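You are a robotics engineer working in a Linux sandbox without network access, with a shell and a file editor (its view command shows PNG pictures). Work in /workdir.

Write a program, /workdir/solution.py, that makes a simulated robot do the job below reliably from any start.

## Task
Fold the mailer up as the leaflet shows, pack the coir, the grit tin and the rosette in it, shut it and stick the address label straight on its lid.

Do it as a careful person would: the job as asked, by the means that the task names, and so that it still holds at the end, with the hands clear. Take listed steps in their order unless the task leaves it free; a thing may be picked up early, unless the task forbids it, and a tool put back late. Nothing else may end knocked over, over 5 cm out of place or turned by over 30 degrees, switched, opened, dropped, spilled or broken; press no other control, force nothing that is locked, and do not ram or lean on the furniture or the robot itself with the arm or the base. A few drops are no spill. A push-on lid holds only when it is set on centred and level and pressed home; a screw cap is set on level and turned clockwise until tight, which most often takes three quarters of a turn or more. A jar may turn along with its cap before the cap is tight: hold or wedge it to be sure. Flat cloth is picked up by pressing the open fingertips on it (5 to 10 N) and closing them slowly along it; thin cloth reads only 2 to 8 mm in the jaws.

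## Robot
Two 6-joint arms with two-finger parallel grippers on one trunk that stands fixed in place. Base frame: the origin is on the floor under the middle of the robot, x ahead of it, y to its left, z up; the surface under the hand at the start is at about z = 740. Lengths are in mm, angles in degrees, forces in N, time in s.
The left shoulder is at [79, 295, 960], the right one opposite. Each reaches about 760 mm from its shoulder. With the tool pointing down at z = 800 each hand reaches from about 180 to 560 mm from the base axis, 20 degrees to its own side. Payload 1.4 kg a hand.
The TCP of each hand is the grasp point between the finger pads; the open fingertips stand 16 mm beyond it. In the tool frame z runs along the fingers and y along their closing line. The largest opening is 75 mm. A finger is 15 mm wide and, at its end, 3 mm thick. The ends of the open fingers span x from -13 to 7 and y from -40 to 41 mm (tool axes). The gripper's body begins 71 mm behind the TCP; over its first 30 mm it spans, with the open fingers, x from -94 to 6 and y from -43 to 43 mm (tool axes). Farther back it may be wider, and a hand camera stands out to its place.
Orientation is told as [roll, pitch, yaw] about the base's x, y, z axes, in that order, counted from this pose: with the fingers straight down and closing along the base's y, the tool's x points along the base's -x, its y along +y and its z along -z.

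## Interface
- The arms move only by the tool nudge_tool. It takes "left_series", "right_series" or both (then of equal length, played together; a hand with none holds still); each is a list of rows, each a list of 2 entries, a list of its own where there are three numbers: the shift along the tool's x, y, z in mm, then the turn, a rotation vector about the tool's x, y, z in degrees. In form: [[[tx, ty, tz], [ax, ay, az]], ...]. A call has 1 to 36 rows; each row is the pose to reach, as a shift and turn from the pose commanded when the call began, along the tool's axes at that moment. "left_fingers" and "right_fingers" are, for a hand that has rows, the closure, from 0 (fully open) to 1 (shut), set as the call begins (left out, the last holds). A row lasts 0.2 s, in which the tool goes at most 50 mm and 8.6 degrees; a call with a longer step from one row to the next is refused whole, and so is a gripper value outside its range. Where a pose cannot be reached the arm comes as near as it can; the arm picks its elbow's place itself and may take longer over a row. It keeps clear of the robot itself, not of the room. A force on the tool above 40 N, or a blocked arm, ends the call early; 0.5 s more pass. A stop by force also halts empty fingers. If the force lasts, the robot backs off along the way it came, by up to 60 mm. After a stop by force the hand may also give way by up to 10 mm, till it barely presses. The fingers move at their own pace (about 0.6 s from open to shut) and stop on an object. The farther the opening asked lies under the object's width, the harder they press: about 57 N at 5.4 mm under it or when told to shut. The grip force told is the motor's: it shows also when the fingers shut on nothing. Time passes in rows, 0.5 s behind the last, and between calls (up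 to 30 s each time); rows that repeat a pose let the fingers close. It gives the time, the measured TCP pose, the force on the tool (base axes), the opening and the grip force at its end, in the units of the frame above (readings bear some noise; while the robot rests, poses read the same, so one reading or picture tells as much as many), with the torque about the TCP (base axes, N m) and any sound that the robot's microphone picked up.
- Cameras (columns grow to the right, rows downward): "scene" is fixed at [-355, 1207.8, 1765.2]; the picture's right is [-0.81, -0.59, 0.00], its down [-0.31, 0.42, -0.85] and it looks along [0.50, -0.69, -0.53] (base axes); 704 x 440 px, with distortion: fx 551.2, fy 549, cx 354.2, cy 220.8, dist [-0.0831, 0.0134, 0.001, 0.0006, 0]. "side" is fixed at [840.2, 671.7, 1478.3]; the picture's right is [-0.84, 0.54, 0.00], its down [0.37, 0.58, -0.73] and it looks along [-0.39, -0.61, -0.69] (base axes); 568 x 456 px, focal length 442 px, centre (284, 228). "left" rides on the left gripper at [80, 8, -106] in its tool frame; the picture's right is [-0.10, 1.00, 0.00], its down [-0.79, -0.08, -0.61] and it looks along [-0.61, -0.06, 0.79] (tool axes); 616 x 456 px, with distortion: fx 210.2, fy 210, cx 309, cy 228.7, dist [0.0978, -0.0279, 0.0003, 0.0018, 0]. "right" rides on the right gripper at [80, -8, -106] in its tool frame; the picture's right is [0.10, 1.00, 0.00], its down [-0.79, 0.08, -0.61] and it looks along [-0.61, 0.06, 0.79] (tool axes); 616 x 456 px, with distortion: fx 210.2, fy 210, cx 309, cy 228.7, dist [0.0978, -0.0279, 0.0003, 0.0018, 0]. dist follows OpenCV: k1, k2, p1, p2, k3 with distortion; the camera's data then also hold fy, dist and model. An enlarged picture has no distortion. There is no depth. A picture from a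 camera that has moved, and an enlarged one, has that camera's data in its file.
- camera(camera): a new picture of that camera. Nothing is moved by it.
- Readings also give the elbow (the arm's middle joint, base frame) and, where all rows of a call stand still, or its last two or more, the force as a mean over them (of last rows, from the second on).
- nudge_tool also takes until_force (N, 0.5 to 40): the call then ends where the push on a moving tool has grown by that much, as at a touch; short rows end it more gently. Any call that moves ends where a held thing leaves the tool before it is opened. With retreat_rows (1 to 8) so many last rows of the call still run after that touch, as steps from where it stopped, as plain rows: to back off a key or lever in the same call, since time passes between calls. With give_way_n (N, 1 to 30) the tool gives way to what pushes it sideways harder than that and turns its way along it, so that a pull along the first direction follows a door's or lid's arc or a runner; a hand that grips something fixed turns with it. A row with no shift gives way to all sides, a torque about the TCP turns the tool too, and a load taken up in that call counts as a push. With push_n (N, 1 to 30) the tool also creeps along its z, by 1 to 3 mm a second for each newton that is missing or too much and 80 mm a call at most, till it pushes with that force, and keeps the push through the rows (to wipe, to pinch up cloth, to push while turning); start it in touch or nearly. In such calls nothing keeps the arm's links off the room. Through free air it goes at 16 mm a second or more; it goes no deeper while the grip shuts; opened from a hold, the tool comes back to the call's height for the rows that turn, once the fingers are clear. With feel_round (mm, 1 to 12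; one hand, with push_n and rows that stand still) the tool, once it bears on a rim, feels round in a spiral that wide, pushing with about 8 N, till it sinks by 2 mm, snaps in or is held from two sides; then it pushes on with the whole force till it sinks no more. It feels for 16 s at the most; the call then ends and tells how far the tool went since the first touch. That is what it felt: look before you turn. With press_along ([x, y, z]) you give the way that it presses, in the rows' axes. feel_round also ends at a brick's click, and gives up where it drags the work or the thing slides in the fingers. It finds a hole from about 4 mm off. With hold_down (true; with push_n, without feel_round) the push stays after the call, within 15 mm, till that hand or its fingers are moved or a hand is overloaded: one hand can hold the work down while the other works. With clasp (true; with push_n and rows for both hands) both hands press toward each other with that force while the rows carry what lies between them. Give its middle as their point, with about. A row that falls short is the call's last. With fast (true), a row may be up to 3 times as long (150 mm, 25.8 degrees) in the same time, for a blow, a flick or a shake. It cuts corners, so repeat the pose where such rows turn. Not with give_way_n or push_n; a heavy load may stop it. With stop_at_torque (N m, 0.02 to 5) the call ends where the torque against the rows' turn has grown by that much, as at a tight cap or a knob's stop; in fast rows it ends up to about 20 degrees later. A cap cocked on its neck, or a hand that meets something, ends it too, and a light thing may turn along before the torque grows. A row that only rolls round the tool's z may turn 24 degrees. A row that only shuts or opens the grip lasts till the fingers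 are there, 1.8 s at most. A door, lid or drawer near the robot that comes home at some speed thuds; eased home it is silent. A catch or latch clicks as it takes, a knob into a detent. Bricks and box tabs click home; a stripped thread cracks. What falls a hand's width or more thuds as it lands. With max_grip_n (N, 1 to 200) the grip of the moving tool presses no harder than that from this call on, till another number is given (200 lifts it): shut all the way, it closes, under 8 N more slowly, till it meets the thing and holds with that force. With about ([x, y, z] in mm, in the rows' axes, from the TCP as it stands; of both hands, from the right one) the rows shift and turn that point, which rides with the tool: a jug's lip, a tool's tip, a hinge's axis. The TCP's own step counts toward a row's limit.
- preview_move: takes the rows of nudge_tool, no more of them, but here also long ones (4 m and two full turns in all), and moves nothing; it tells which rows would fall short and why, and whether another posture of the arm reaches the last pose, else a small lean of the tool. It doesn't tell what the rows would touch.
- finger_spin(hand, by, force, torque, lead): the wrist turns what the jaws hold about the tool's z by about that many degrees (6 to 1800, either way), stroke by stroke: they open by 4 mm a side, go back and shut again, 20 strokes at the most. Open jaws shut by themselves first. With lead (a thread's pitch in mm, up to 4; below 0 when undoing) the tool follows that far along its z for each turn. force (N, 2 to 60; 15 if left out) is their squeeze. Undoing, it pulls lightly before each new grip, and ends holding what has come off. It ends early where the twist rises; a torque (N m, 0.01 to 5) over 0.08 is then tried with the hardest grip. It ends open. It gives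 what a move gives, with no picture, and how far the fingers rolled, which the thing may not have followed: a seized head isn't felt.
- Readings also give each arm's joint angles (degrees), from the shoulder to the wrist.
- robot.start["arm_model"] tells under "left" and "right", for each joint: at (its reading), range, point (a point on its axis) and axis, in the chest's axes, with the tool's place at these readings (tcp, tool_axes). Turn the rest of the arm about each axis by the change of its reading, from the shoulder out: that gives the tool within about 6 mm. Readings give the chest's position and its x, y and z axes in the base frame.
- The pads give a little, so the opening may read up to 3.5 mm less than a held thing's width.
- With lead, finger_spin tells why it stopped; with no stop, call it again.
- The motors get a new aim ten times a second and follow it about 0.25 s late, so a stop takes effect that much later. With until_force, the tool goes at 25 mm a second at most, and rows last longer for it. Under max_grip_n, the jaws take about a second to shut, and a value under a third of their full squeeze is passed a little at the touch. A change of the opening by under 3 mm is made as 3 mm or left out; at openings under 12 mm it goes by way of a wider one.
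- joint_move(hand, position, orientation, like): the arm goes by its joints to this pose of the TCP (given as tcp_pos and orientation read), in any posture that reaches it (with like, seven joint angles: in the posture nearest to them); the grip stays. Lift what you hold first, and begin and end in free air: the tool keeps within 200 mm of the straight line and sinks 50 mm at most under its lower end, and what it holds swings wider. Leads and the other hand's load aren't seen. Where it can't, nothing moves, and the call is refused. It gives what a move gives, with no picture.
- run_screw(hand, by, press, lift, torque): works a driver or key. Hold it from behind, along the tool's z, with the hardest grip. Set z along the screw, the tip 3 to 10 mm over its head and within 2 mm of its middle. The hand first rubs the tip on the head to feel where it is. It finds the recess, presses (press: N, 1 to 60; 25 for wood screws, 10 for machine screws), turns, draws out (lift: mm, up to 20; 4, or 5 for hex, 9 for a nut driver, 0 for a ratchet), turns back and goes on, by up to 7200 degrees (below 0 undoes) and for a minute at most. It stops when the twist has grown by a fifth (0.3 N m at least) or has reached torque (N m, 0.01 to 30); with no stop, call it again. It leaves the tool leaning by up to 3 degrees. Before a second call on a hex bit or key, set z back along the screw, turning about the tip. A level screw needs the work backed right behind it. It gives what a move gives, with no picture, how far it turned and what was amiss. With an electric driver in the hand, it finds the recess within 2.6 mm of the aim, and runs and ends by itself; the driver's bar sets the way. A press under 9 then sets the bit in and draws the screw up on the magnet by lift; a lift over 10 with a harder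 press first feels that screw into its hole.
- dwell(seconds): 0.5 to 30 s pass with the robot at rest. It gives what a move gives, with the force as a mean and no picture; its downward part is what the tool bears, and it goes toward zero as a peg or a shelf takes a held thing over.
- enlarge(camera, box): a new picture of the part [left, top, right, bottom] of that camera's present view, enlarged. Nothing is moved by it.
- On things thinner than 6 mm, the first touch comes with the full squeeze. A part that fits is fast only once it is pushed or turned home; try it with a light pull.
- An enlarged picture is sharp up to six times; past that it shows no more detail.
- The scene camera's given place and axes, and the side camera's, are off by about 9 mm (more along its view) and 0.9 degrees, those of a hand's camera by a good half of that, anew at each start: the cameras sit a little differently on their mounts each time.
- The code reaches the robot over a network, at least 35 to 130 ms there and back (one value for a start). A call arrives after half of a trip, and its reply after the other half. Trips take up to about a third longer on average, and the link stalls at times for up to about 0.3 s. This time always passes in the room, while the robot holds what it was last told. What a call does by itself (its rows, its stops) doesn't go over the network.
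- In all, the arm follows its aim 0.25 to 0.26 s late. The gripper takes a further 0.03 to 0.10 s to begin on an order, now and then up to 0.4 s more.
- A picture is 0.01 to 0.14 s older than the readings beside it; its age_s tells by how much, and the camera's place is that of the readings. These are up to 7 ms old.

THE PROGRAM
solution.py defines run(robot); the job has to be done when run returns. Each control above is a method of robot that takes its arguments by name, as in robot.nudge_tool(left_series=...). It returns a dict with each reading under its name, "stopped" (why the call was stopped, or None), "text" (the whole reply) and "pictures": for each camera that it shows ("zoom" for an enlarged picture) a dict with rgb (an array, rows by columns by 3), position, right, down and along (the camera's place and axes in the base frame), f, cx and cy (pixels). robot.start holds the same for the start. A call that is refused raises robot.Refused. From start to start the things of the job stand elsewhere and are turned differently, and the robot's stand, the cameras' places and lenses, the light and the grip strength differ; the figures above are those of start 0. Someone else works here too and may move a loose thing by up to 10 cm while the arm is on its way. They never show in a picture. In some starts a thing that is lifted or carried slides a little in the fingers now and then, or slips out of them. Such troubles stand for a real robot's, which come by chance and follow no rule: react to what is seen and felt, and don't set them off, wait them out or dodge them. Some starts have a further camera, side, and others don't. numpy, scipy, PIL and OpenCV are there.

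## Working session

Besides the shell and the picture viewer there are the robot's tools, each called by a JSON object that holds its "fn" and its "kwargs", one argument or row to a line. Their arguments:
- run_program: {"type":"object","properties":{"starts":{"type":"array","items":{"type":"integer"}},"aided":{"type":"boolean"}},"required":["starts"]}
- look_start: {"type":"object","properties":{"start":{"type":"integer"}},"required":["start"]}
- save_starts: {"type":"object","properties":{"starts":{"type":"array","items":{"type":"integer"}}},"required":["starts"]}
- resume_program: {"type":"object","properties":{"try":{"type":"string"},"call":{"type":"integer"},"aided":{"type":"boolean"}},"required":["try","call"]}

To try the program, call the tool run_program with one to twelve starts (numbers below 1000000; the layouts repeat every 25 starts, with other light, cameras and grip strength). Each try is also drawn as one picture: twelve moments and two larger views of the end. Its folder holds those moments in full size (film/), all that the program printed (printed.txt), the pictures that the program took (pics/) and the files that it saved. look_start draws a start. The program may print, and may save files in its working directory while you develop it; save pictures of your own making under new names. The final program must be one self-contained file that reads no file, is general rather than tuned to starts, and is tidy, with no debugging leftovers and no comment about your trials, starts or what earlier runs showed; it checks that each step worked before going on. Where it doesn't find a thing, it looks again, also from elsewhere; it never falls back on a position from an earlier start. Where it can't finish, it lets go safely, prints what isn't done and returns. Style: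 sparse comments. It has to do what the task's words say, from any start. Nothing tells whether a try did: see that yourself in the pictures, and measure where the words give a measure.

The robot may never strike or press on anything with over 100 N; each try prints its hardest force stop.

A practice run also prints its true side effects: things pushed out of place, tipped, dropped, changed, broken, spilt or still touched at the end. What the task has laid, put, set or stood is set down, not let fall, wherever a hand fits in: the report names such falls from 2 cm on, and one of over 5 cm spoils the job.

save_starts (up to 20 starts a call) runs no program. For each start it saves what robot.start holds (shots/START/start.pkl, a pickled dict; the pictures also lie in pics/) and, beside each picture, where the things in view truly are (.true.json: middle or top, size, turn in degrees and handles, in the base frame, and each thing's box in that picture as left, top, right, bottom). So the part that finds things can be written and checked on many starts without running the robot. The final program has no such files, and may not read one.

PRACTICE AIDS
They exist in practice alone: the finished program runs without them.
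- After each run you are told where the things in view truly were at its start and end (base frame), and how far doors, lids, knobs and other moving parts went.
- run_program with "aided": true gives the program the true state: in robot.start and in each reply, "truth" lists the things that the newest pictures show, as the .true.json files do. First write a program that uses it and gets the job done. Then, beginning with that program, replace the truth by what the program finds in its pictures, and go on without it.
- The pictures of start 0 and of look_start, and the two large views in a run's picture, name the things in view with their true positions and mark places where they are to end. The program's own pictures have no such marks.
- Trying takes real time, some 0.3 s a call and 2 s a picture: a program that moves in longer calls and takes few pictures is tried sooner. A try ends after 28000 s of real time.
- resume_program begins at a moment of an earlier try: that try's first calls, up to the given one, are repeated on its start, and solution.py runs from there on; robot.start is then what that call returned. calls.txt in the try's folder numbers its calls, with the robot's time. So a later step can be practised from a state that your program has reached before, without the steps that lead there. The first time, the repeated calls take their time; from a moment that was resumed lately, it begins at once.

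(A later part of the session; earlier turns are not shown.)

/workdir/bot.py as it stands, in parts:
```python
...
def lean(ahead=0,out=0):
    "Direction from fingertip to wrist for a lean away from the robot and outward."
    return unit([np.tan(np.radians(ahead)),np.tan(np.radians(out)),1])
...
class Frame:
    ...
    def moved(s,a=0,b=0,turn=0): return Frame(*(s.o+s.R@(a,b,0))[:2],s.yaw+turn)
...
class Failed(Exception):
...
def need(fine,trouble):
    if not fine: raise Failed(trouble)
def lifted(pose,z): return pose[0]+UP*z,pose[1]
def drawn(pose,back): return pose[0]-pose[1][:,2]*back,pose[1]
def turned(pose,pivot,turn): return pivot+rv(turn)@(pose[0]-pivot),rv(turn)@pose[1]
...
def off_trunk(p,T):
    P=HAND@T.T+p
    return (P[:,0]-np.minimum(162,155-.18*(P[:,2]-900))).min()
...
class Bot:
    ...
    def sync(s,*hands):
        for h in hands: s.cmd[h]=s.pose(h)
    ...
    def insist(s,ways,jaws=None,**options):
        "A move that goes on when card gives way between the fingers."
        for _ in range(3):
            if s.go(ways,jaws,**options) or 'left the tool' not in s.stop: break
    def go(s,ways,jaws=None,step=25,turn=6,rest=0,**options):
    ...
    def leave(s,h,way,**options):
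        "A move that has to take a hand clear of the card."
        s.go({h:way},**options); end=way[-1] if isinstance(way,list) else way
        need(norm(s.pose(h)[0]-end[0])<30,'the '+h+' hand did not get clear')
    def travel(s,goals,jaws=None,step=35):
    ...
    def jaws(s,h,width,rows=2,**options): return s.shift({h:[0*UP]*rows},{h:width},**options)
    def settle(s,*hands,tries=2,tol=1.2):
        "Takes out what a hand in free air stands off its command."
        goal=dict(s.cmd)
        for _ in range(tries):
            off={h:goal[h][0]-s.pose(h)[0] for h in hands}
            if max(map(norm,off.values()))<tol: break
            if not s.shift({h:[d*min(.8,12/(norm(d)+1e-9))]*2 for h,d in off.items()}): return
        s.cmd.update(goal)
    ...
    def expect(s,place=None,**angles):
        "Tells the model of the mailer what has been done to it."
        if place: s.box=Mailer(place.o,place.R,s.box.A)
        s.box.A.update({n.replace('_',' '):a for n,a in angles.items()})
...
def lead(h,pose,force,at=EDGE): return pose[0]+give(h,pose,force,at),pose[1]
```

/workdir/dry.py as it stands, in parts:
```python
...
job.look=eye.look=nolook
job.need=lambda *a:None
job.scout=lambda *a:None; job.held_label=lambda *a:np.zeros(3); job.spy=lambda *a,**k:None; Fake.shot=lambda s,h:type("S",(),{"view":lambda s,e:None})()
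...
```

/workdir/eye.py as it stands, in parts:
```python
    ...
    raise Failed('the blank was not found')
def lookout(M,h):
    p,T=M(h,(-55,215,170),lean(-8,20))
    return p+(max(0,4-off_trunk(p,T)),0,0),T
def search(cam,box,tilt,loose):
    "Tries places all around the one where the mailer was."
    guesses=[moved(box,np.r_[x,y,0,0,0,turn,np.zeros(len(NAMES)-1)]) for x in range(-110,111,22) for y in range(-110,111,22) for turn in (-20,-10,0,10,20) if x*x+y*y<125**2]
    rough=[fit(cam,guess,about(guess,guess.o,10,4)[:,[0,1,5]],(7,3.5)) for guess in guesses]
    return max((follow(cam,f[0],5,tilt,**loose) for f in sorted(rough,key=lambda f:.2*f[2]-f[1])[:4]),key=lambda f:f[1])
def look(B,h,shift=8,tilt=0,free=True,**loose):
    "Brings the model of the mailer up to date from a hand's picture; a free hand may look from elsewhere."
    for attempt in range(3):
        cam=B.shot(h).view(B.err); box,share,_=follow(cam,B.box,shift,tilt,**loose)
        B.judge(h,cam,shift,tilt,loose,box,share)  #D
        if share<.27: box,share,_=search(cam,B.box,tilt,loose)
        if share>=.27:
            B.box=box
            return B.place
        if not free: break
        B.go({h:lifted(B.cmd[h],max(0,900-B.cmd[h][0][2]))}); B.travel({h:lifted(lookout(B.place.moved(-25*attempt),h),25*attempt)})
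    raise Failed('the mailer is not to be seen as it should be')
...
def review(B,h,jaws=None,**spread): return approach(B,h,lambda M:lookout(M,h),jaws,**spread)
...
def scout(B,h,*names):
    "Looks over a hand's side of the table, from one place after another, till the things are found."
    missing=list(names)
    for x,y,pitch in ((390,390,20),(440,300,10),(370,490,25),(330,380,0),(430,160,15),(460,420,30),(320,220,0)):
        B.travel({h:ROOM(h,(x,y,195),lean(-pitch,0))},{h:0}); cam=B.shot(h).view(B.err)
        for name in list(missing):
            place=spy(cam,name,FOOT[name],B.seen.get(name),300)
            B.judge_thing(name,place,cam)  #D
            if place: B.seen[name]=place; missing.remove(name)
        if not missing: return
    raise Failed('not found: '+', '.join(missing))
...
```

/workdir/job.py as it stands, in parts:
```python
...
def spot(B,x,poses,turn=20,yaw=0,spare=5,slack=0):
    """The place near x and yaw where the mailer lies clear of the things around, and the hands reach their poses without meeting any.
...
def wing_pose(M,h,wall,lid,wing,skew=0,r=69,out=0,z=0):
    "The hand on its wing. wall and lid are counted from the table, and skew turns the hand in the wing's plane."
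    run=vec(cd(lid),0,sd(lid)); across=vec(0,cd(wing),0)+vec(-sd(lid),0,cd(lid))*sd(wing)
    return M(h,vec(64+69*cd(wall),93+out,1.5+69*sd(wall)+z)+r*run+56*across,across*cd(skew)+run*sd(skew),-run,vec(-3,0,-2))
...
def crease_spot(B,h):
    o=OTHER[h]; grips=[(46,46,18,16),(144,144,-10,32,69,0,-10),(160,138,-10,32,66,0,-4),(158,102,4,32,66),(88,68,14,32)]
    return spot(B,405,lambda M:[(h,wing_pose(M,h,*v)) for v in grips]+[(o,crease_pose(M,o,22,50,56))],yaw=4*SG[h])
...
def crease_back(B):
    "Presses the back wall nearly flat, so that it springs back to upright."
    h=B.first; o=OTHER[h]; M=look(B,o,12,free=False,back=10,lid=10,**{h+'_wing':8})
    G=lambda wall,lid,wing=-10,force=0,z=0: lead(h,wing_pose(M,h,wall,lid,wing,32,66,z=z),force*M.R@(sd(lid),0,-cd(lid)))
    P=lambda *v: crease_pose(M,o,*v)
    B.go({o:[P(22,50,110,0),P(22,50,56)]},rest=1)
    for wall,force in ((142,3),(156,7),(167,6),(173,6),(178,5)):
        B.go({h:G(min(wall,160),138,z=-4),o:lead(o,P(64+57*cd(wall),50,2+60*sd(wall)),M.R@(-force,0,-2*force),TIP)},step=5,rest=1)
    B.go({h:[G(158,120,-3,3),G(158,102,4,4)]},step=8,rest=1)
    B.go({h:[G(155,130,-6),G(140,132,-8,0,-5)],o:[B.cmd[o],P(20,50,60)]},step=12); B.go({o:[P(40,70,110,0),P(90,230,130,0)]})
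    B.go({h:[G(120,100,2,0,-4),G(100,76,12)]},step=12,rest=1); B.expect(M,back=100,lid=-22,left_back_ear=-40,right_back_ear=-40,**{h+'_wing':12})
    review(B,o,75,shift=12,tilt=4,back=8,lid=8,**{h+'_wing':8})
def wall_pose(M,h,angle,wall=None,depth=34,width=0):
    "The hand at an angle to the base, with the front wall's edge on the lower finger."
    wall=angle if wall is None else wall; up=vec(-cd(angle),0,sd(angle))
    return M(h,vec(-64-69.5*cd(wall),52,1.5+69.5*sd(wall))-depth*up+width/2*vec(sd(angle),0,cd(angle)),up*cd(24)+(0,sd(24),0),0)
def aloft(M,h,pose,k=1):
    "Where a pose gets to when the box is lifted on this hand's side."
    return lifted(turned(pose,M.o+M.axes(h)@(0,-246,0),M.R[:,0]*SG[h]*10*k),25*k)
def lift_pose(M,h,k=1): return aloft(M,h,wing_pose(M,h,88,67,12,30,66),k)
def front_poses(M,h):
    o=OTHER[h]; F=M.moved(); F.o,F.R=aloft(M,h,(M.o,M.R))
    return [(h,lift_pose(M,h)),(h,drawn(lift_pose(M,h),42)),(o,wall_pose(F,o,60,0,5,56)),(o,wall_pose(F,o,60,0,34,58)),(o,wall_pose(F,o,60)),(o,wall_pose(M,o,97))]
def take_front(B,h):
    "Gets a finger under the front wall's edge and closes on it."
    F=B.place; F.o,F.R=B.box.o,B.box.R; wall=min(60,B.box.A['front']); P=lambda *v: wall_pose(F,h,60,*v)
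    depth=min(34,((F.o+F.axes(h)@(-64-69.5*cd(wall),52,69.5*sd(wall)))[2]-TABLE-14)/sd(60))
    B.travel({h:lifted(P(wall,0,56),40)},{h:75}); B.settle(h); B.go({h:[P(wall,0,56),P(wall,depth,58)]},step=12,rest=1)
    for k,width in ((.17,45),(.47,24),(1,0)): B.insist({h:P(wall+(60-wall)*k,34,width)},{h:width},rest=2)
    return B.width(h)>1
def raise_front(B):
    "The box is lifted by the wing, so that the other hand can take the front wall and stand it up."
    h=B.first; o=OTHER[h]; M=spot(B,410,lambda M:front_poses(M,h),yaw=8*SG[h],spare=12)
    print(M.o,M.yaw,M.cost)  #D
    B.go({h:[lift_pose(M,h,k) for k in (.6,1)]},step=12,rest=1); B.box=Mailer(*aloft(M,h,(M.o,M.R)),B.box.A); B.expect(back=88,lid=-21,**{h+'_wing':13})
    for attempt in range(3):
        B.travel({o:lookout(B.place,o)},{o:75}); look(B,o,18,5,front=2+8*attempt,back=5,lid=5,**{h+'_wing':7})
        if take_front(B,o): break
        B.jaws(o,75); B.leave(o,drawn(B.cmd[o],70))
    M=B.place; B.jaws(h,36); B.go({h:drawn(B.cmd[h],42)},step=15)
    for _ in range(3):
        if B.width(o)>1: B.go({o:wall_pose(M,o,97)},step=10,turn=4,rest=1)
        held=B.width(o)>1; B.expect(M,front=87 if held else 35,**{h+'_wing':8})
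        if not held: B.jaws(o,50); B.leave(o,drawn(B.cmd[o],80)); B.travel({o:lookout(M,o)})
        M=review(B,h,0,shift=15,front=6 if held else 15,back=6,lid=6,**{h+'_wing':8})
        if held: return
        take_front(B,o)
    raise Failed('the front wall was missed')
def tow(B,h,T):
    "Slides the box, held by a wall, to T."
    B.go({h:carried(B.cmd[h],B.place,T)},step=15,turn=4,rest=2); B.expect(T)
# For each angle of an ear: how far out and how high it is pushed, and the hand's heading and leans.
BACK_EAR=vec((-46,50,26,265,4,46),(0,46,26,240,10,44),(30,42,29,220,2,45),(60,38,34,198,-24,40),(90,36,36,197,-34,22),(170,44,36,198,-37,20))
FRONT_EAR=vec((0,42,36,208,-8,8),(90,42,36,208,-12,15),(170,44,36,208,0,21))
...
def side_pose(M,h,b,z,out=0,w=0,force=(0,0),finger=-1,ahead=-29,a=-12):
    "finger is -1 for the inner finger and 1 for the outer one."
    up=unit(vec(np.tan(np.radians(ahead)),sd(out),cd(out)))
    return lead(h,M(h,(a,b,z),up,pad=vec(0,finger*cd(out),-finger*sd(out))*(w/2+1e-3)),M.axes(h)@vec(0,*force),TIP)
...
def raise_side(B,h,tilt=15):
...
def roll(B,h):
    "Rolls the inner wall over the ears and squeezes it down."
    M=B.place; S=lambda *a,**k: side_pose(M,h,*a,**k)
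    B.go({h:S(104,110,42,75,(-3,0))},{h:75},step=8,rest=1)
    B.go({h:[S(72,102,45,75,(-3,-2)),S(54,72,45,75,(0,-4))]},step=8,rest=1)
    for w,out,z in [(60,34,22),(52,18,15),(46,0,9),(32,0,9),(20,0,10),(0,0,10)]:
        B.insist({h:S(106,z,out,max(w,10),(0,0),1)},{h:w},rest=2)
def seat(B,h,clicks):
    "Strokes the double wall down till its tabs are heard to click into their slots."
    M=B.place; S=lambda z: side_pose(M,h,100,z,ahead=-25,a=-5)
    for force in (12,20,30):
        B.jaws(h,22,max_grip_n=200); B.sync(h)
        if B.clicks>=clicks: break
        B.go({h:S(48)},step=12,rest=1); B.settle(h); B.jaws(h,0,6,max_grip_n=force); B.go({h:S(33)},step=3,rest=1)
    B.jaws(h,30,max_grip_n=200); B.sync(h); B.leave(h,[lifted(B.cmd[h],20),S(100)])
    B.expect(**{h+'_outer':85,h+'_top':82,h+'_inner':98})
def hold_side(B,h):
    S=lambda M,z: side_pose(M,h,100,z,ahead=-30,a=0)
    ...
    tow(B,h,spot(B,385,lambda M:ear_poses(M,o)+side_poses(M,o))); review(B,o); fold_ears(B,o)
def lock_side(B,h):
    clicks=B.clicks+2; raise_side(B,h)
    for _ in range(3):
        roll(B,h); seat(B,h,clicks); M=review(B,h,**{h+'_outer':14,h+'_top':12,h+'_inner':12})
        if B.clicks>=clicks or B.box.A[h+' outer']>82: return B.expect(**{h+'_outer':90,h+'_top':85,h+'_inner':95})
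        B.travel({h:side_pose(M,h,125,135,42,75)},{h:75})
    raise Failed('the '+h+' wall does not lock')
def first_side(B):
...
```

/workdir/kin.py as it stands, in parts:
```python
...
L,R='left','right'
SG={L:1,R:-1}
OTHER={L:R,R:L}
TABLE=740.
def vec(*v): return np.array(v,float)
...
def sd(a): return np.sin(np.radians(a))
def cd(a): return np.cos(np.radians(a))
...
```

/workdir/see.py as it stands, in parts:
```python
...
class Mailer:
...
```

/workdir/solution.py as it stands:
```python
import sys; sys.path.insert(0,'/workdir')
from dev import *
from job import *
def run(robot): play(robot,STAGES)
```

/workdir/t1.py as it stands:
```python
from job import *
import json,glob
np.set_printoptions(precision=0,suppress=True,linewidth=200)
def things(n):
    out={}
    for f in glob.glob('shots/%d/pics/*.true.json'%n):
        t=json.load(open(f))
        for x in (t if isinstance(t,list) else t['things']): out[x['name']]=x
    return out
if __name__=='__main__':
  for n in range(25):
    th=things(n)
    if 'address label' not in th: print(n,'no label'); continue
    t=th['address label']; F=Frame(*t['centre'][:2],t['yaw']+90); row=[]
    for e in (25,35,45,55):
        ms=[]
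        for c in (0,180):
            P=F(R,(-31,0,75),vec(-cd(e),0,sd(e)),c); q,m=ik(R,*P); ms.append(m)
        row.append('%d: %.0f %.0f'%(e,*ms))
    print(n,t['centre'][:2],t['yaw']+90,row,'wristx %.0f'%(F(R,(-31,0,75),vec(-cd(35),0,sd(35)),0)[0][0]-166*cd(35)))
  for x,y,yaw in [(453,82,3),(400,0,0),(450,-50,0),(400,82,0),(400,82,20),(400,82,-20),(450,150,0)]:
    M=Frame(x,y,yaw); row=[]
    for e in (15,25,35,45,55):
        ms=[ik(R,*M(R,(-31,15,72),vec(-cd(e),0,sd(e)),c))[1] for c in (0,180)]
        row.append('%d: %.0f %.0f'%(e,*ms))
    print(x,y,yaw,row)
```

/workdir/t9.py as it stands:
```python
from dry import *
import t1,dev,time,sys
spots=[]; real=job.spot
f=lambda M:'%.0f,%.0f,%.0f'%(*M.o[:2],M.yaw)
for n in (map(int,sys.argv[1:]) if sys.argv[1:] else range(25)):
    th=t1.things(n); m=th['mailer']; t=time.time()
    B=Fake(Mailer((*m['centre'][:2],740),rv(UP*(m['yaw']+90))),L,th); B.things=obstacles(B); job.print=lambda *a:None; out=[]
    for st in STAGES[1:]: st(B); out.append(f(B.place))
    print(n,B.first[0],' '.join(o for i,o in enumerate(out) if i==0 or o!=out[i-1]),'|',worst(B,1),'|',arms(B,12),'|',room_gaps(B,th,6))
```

```bash
cd /workdir; cat > ed.py <<'E'
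import re
class Src:
    def __init__(s,f): s.f=f; s.s=open(f).read()
    def rep(s,a,b,cnt=1):
        assert a in s.s,a
        s.s=s.s.replace(a,b,cnt); s.save()
    def func(s,name,new):
        m=re.search(r'^def %s\(.*?(?=^\S|\Z)'%name,s.s,re.S|re.M); assert m,name
        s.s=s.s[:m.start()]+new.lstrip('\n')+s.s[m.end():]; s.save()
    def save(s): open(s.f,'w').write(s.s)
J,E,BOT,SEE=Src('job.py'),Src('eye.py'),Src('bot.py'),Src('see.py')
E
python3 - <<'E'
from ed import *
E.rep("((390,390,20),(440,300,10),(370,490,25),(330,380,0),(430,160,15),(460,420,30),(320,220,0))","((390,390,20),(280,390,-8),(440,300,10),(370,490,25),(330,380,0),(430,260,25),(270,270,-8),(460,420,30),(260,480,-8))")
E.func('lookout','''
def lookout(M,h):
    p,T=Frame(*M.o[:2],np.clip(M.yaw*SG[h],-8,16)*SG[h])(h,(-55,215,170),lean(-8,20))
    return p+(max(0,4-off_trunk(p,T)),0,0),T
''')
E.rep("if share<.27: box,share,_=search(cam,B.box,tilt,loose)","if share<.3: box,share,_=max((box,share,_),search(cam,B.box,tilt,loose),key=lambda f:f[1])")
J.rep("G=lambda wall,lid,wing=-10,force=0,z=0: lead(h,wing_pose(M,h,wall,lid,wing,32,66,z=z)","G=lambda wall,lid,wing=-10,force=0,z=0,skew=32: lead(h,wing_pose(M,h,wall,lid,wing,skew,66,z=z)")
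J.rep("G(158,102,4,4)]","G(158,102,4,4,skew=26)]")
J.rep("B.go({h:[G(155,130,-6),G(140,132,-8,0,-5)],o:[B.cmd[o],P(20,50,60)]},step=12)","B.go({h:[G(155,124,-2,skew=26),G(138,122,0,skew=26)],o:[B.cmd[o],P(20,50,60)]},step=12)")
J.rep('''    B.go({h:[G(120,100,2,0,-4),G(100,76,12)]},step=12,rest=1); B.expect(M,back=100,lid=-22,left_back_ear=-40,right_back_ear=-40,**{h+'_wing':12})
    review(B,o,75,shift=12,tilt=4,back=8,lid=8,**{h+'_wing':8})
''','''    B.go({h:[G(120,100,4,0,8,26),G(100,80,6,0,14,26)]},step=12,rest=1); B.expect(M,back=90,lid=-22,left_back_ear=-42,right_back_ear=-42,**{h+'_wing':5})
''')
J.rep("(158,102,4,32,66),(88,68,14,32)]","(158,102,4,26,66),(100,80,6,26,66,0,14)]")
J.func('wall_pose','''
def wall_pose(M,h,angle,wall=None,depth=34,width=0):
    "The hand at an angle to the base, with the front wall's edge on the lower finger."
    wall=angle if wall is None else wall; up=vec(-cd(angle),0,sd(angle))
    return M(h,vec(-64-69.5*cd(wall),52,1.5+69.5*sd(wall))-depth*up+width/2*vec(sd(angle),0,cd(angle)),up*cd(24)+(0,sd(24),0),0)
''')
J.func('aloft','''
def reared(M,angle):
    "The box tipped backward about the foot of its back wall."
    F=M.moved(); F.o,F.R=turned((M.o,M.R),M.o+64*M.R[:,0],M.R[:,1]*angle)
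    return F
''')
J.rep("def lift_pose(M,h,k=1): return aloft(M,h,wing_pose(M,h,88,67,12,30,66),k)","def rear_pose(M,h,angle,z=10): return wing_pose(M,h,80-angle,56-angle,5,26,66,z=z)")
J.func('front_poses','''
def front_poses(M,h):
    o=OTHER[h]; F=reared(M.moved(-10),12)
    return [(h,rear_pose(M,h,17)),(h,drawn(rear_pose(M,h,17),42)),(o,wall_pose(F,o,52,0,0,56)),(o,wall_pose(F,o,52)),(o,wall_pose(M.moved(10),o,97))]
def front_edge(B,h):
    "How high the front wall's edge stands over the table."
    wall=B.box.A['front']
    return (B.box.o+B.box.R@(-64-69.5*cd(wall),52*SG[h],69.5*sd(wall)))[2]-TABLE
''')
J.func('take_front','''
def take_front(B,h):
    "Gets a finger under the front wall's edge and closes on it."
    F=B.place; F.o,F.R=B.box.o,B.box.R; pitch=np.degrees(np.arcsin(-F.R[2,0])); angle=max(50,62-pitch); wall=min(angle,B.box.A['front'])
    P=lambda *v: wall_pose(F,h,angle,*v); depth=min(34,(front_edge(B,h)-12)/sd(angle+pitch))
    B.travel({h:lifted(P(wall,0,56),40)},{h:75}); B.settle(h); B.go({h:[P(wall,0,56),P(wall,depth,58)]},step=12,rest=1)
    for k,width in ((.25,45),(.55,24),(1,0)): B.insist({h:P(wall+(angle-wall)*k,34,width)},{h:width},rest=2)
    return B.width(h)>1
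''')
J.func('raise_front','''
def raise_front(B):
    "The box is tipped backward by the wing, so that the other hand can take the front wall and stand it up."
    h=B.first; o=OTHER[h]; was=B.place; M=spot(B,380,lambda M:front_poses(M,h),32,12*SG[h]); half=Frame(*(was.o+M.o)[:2]/2,(was.yaw+M.yaw)/2); z=10
    print(M.o,M.yaw,M.cost)  #D
    B.go({h:[rear_pose(half,h,-4,14),rear_pose(M,h,5,14),rear_pose(M,h,17)]},step=12,rest=1)
    F=reared(M,17); B.box=Mailer(F.o,F.R,B.box.A); B.expect(back=80,lid=-24)
    for attempt in range(4):
        B.travel({o:lifted(lookout(B.place,o),25)},{o:75}); look(B,o,18,5,front=2+4*attempt,back=6,lid=5,**{h+'_wing':7})
        print('edge',front_edge(B,o))  #D
        if front_edge(B,o)<36 and attempt<2: z+=28; B.go({h:rear_pose(M,h,17,z)},step=12,rest=1); B.box.o[2]+=18
        elif take_front(B,o): break
        else: B.jaws(o,75); B.leave(o,drawn(B.cmd[o],70))
    M=B.place; B.jaws(h,36); B.go({h:drawn(B.cmd[h],42)},step=15); B.go({h:lifted(B.cmd[h],70)})
    for _ in range(3):
        if B.width(o)>1: B.go({o:[lifted(wall_pose(M,o,80),12),wall_pose(M,o,97)]},step=10,turn=4,rest=1)
        held=B.width(o)>1; B.expect(M,front=87 if held else 30,back=90,lid=-21,**{h+'_wing':5})
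        if not held: B.jaws(o,50); B.leave(o,drawn(B.cmd[o],80)); B.travel({o:lookout(M,o)})
        M=review(B,h,0,shift=15,front=6 if held else 15,back=6,lid=6,**{h+'_wing':8})
        if held: return
        need(B.box.A['front']>15,'the front wall was missed'); take_front(B,o)
    raise Failed('the front wall was missed')
''')
J.rep("[(60,34,22),(52,18,15),(46,0,9),(32,0,9),(20,0,10),(0,0,10)]","[(60,34,22),(52,18,17),(46,0,15),(32,0,20),(18,0,28)]")
J.rep("B.insist({h:S(106,z,out,max(w,10),(0,0),1)},{h:w},rest=2)","B.insist({h:S(106,z,out,w,(0,0),1)},{h:w},rest=2)")
J.func('seat','''
def seat(B,h,clicks):
    "Strokes the double wall down till its tabs are heard to click into their slots."
    M=B.place; S=lambda z: side_pose(M,h,100,z,ahead=-27,a=-8)
    for force in (10,16,7,12):
        B.go({h:S(38)},step=12,rest=1); B.settle(h,tries=1); B.jaws(h,0,6,max_grip_n=force); B.go({h:S(8)},step=4,rest=1)
        B.sync(h); B.jaws(h,18,max_grip_n=200)
        if B.clicks>=clicks: break
    B.jaws(h,30); B.sync(h); B.leave(h,[S(50),S(100)]); B.expect(**{h+'_outer':85,h+'_top':82,h+'_inner':98})
''')
J.func('lock_side','''
def lock_side(B,h):
    clicks=B.clicks+2; raise_side(B,h); roll(B,h); seat(B,h,clicks)
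    if B.clicks<clicks:
        review(B,h,**{h+'_outer':14,h+'_top':12,h+'_inner':12}); need(B.box.A[h+' outer']>82,'the '+h+' wall does not lock')
    B.expect(**{h+'_outer':90,h+'_top':85,h+'_inner':95})
''')
E
python3 lint.py job eye; sed -i 's/^job.need=/job.front_edge=lambda *a:50\njob.need=/' dry.py; time python3 t9.py 0 2 4 6 9 20 24 13
```

```text
0 l 310,20,20 405,50,4 383,51,24 370,-10,-0 370,140,-0 375,10,-0 425,-20,20 | raise_front:152L -7J4 raise_front:157L -1J4 shut:370LT -3 shut:372LT -19 |  | pinch_wing:71L[-5 goods/root+]
2 l 280,20,-0 405,-30,4 383,-19,16 355,-30,-0 340,0,4 375,10,-0 410,30,20 | raise_back:98RT -11 raise_back:99RT -4 raise_front:152L -4J4 shut:370LT -3 shut:372LT -19 peel:403RT -24 peel:404RT -11 peel:406RT -10 peel:408RT -8 peel:409RT -3 |  | fold_ear:180R[0 feeder/motor] raise_side:220R[-2 feeder/body]
4 l 310,70,-0 375,100,8 382,101,32 355,100,-0 370,130,-0 375,10,-0 410,0,24 | raise_back:103L -4J6 raise_back:103LT -16 crease_back:111R -2far crease_back:113LT -11 crease_back:113L -3J6 crease_back:113R -1far crease_back:114L 0J6 crease_back:115L -1J6 crease_back:115R -2J4 raise_front:152L -7J4 raise_front:157L -0J4 shut:370LT -3 shut:372LT -19 |  | fold_ear:180R[-3 feeder/motor]
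6 l 280,20,-4 405,-50,8 383,1,20 340,-70,-0 340,-10,8 375,10,-0 410,0,24 | raise_back:98RT -12 raise_back:99RT -5 fold_ear:179R -0far let_go:211LT -5 shut:370LT -3 shut:372LT -19 |  | pinch_wing:70L[4 goods/root+] pinch_wing:71L[4 goods/root+] fold_ear:180R[5 feeder/motor]
9 l 310,90,4 375,100,8 382,101,32 385,100,8 400,140,-4 375,10,-0 425,10,8 | raise_back:103L -4J6 raise_back:103LT -16 crease_back:111R -2far crease_back:113LT -11 crease_back:113L -3J6 crease_back:113R -1far crease_back:114L 0J6 crease_back:115L -1J6 crease_back:115R -2J4 raise_front:152L -7J4 raise_front:157L -0J4 shut:370LT -3 shut:372LT -19 |  | fold_ear:180R[1 feeder/motor]
20 r 280,-20,8 405,-30,-4 383,-31,-24 340,20,4 385,-50,4 375,10,-0 410,0,28 | raise_back:98LT -15 raise_back:99LT -8 raise_front:152R 0J4 shut:370LT -3 shut:372LT -19 |  | fold_ear:180R[0 feeder/motor]
24 r 310,-60,-0 405,-10,-0 383,-51,-24 385,0,-4 385,-70,4 375,10,-0 410,0,24 | raise_front:152R -7J4 raise_front:157R -1J4 fetch:280L -16far fetch:282L -15far fetch:284L -12far fetch:285L -16far put:289L -9far shut:370LT -3 shut:372LT -19 |  | 
13 l 310,60,-0 405,40,4 383,21,20 385,30,4 370,110,-0 375,10,-0 410,0,24 | raise_front:152L -7J4 raise_front:157L -0J4 shut:370LT -3 shut:372LT -19 |  | 
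real	0m57.313s
user	0m57.451s
sys	0m0.052s
```

```bash
cd /workdir; python3 - <<'E'
from ed import *
J.rep("[rear_pose(half,h,-4,14),rear_pose(M,h,5,14),rear_pose(M,h,17)]","[rear_pose(half,h,-20,14),rear_pose(M,h,-10,14),rear_pose(M,h,5,12),rear_pose(M,h,17)]")
J.rep("; B.go({h:lifted(B.cmd[h],70)})\n    for _ in range(3):\n        if B.width(o)>1","\n    for _ in range(3):\n        if B.width(o)>1")
E
python3 t9.py 0 4 24 13; sed -i 's/play(robot,STAGES)/play(robot,STAGES,until="pack")/' solution.py
```

```text
0 l 310,20,20 405,50,4 383,51,24 370,-10,-0 370,140,-0 375,10,-0 425,-20,20 | shut:370LT -3 shut:372LT -19 |  | pinch_wing:71L[-5 goods/root+]
4 l 310,70,-0 375,100,8 382,101,32 355,100,-0 370,130,-0 375,10,-0 410,0,24 | raise_back:103L -4J6 raise_back:103LT -16 crease_back:111R -2far crease_back:113LT -11 crease_back:113L -3J6 crease_back:113R -1far crease_back:114L 0J6 crease_back:115L -1J6 crease_back:115R -2J4 shut:370LT -3 shut:372LT -19 |  | fold_ear:180R[1 feeder/motor]
24 r 310,-60,-0 405,-10,-0 383,-51,-24 385,0,-4 385,-70,4 375,10,-0 410,0,24 | fetch:280L -16far fetch:282L -15far fetch:284L -12far fetch:285L -16far put:289L -9far shut:370LT -3 shut:372LT -19 |  | 
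13 l 310,60,-0 405,40,4 383,21,20 385,30,4 370,110,-0 375,10,-0 410,0,24 | shut:370LT -3 shut:372LT -19 |  | 
```

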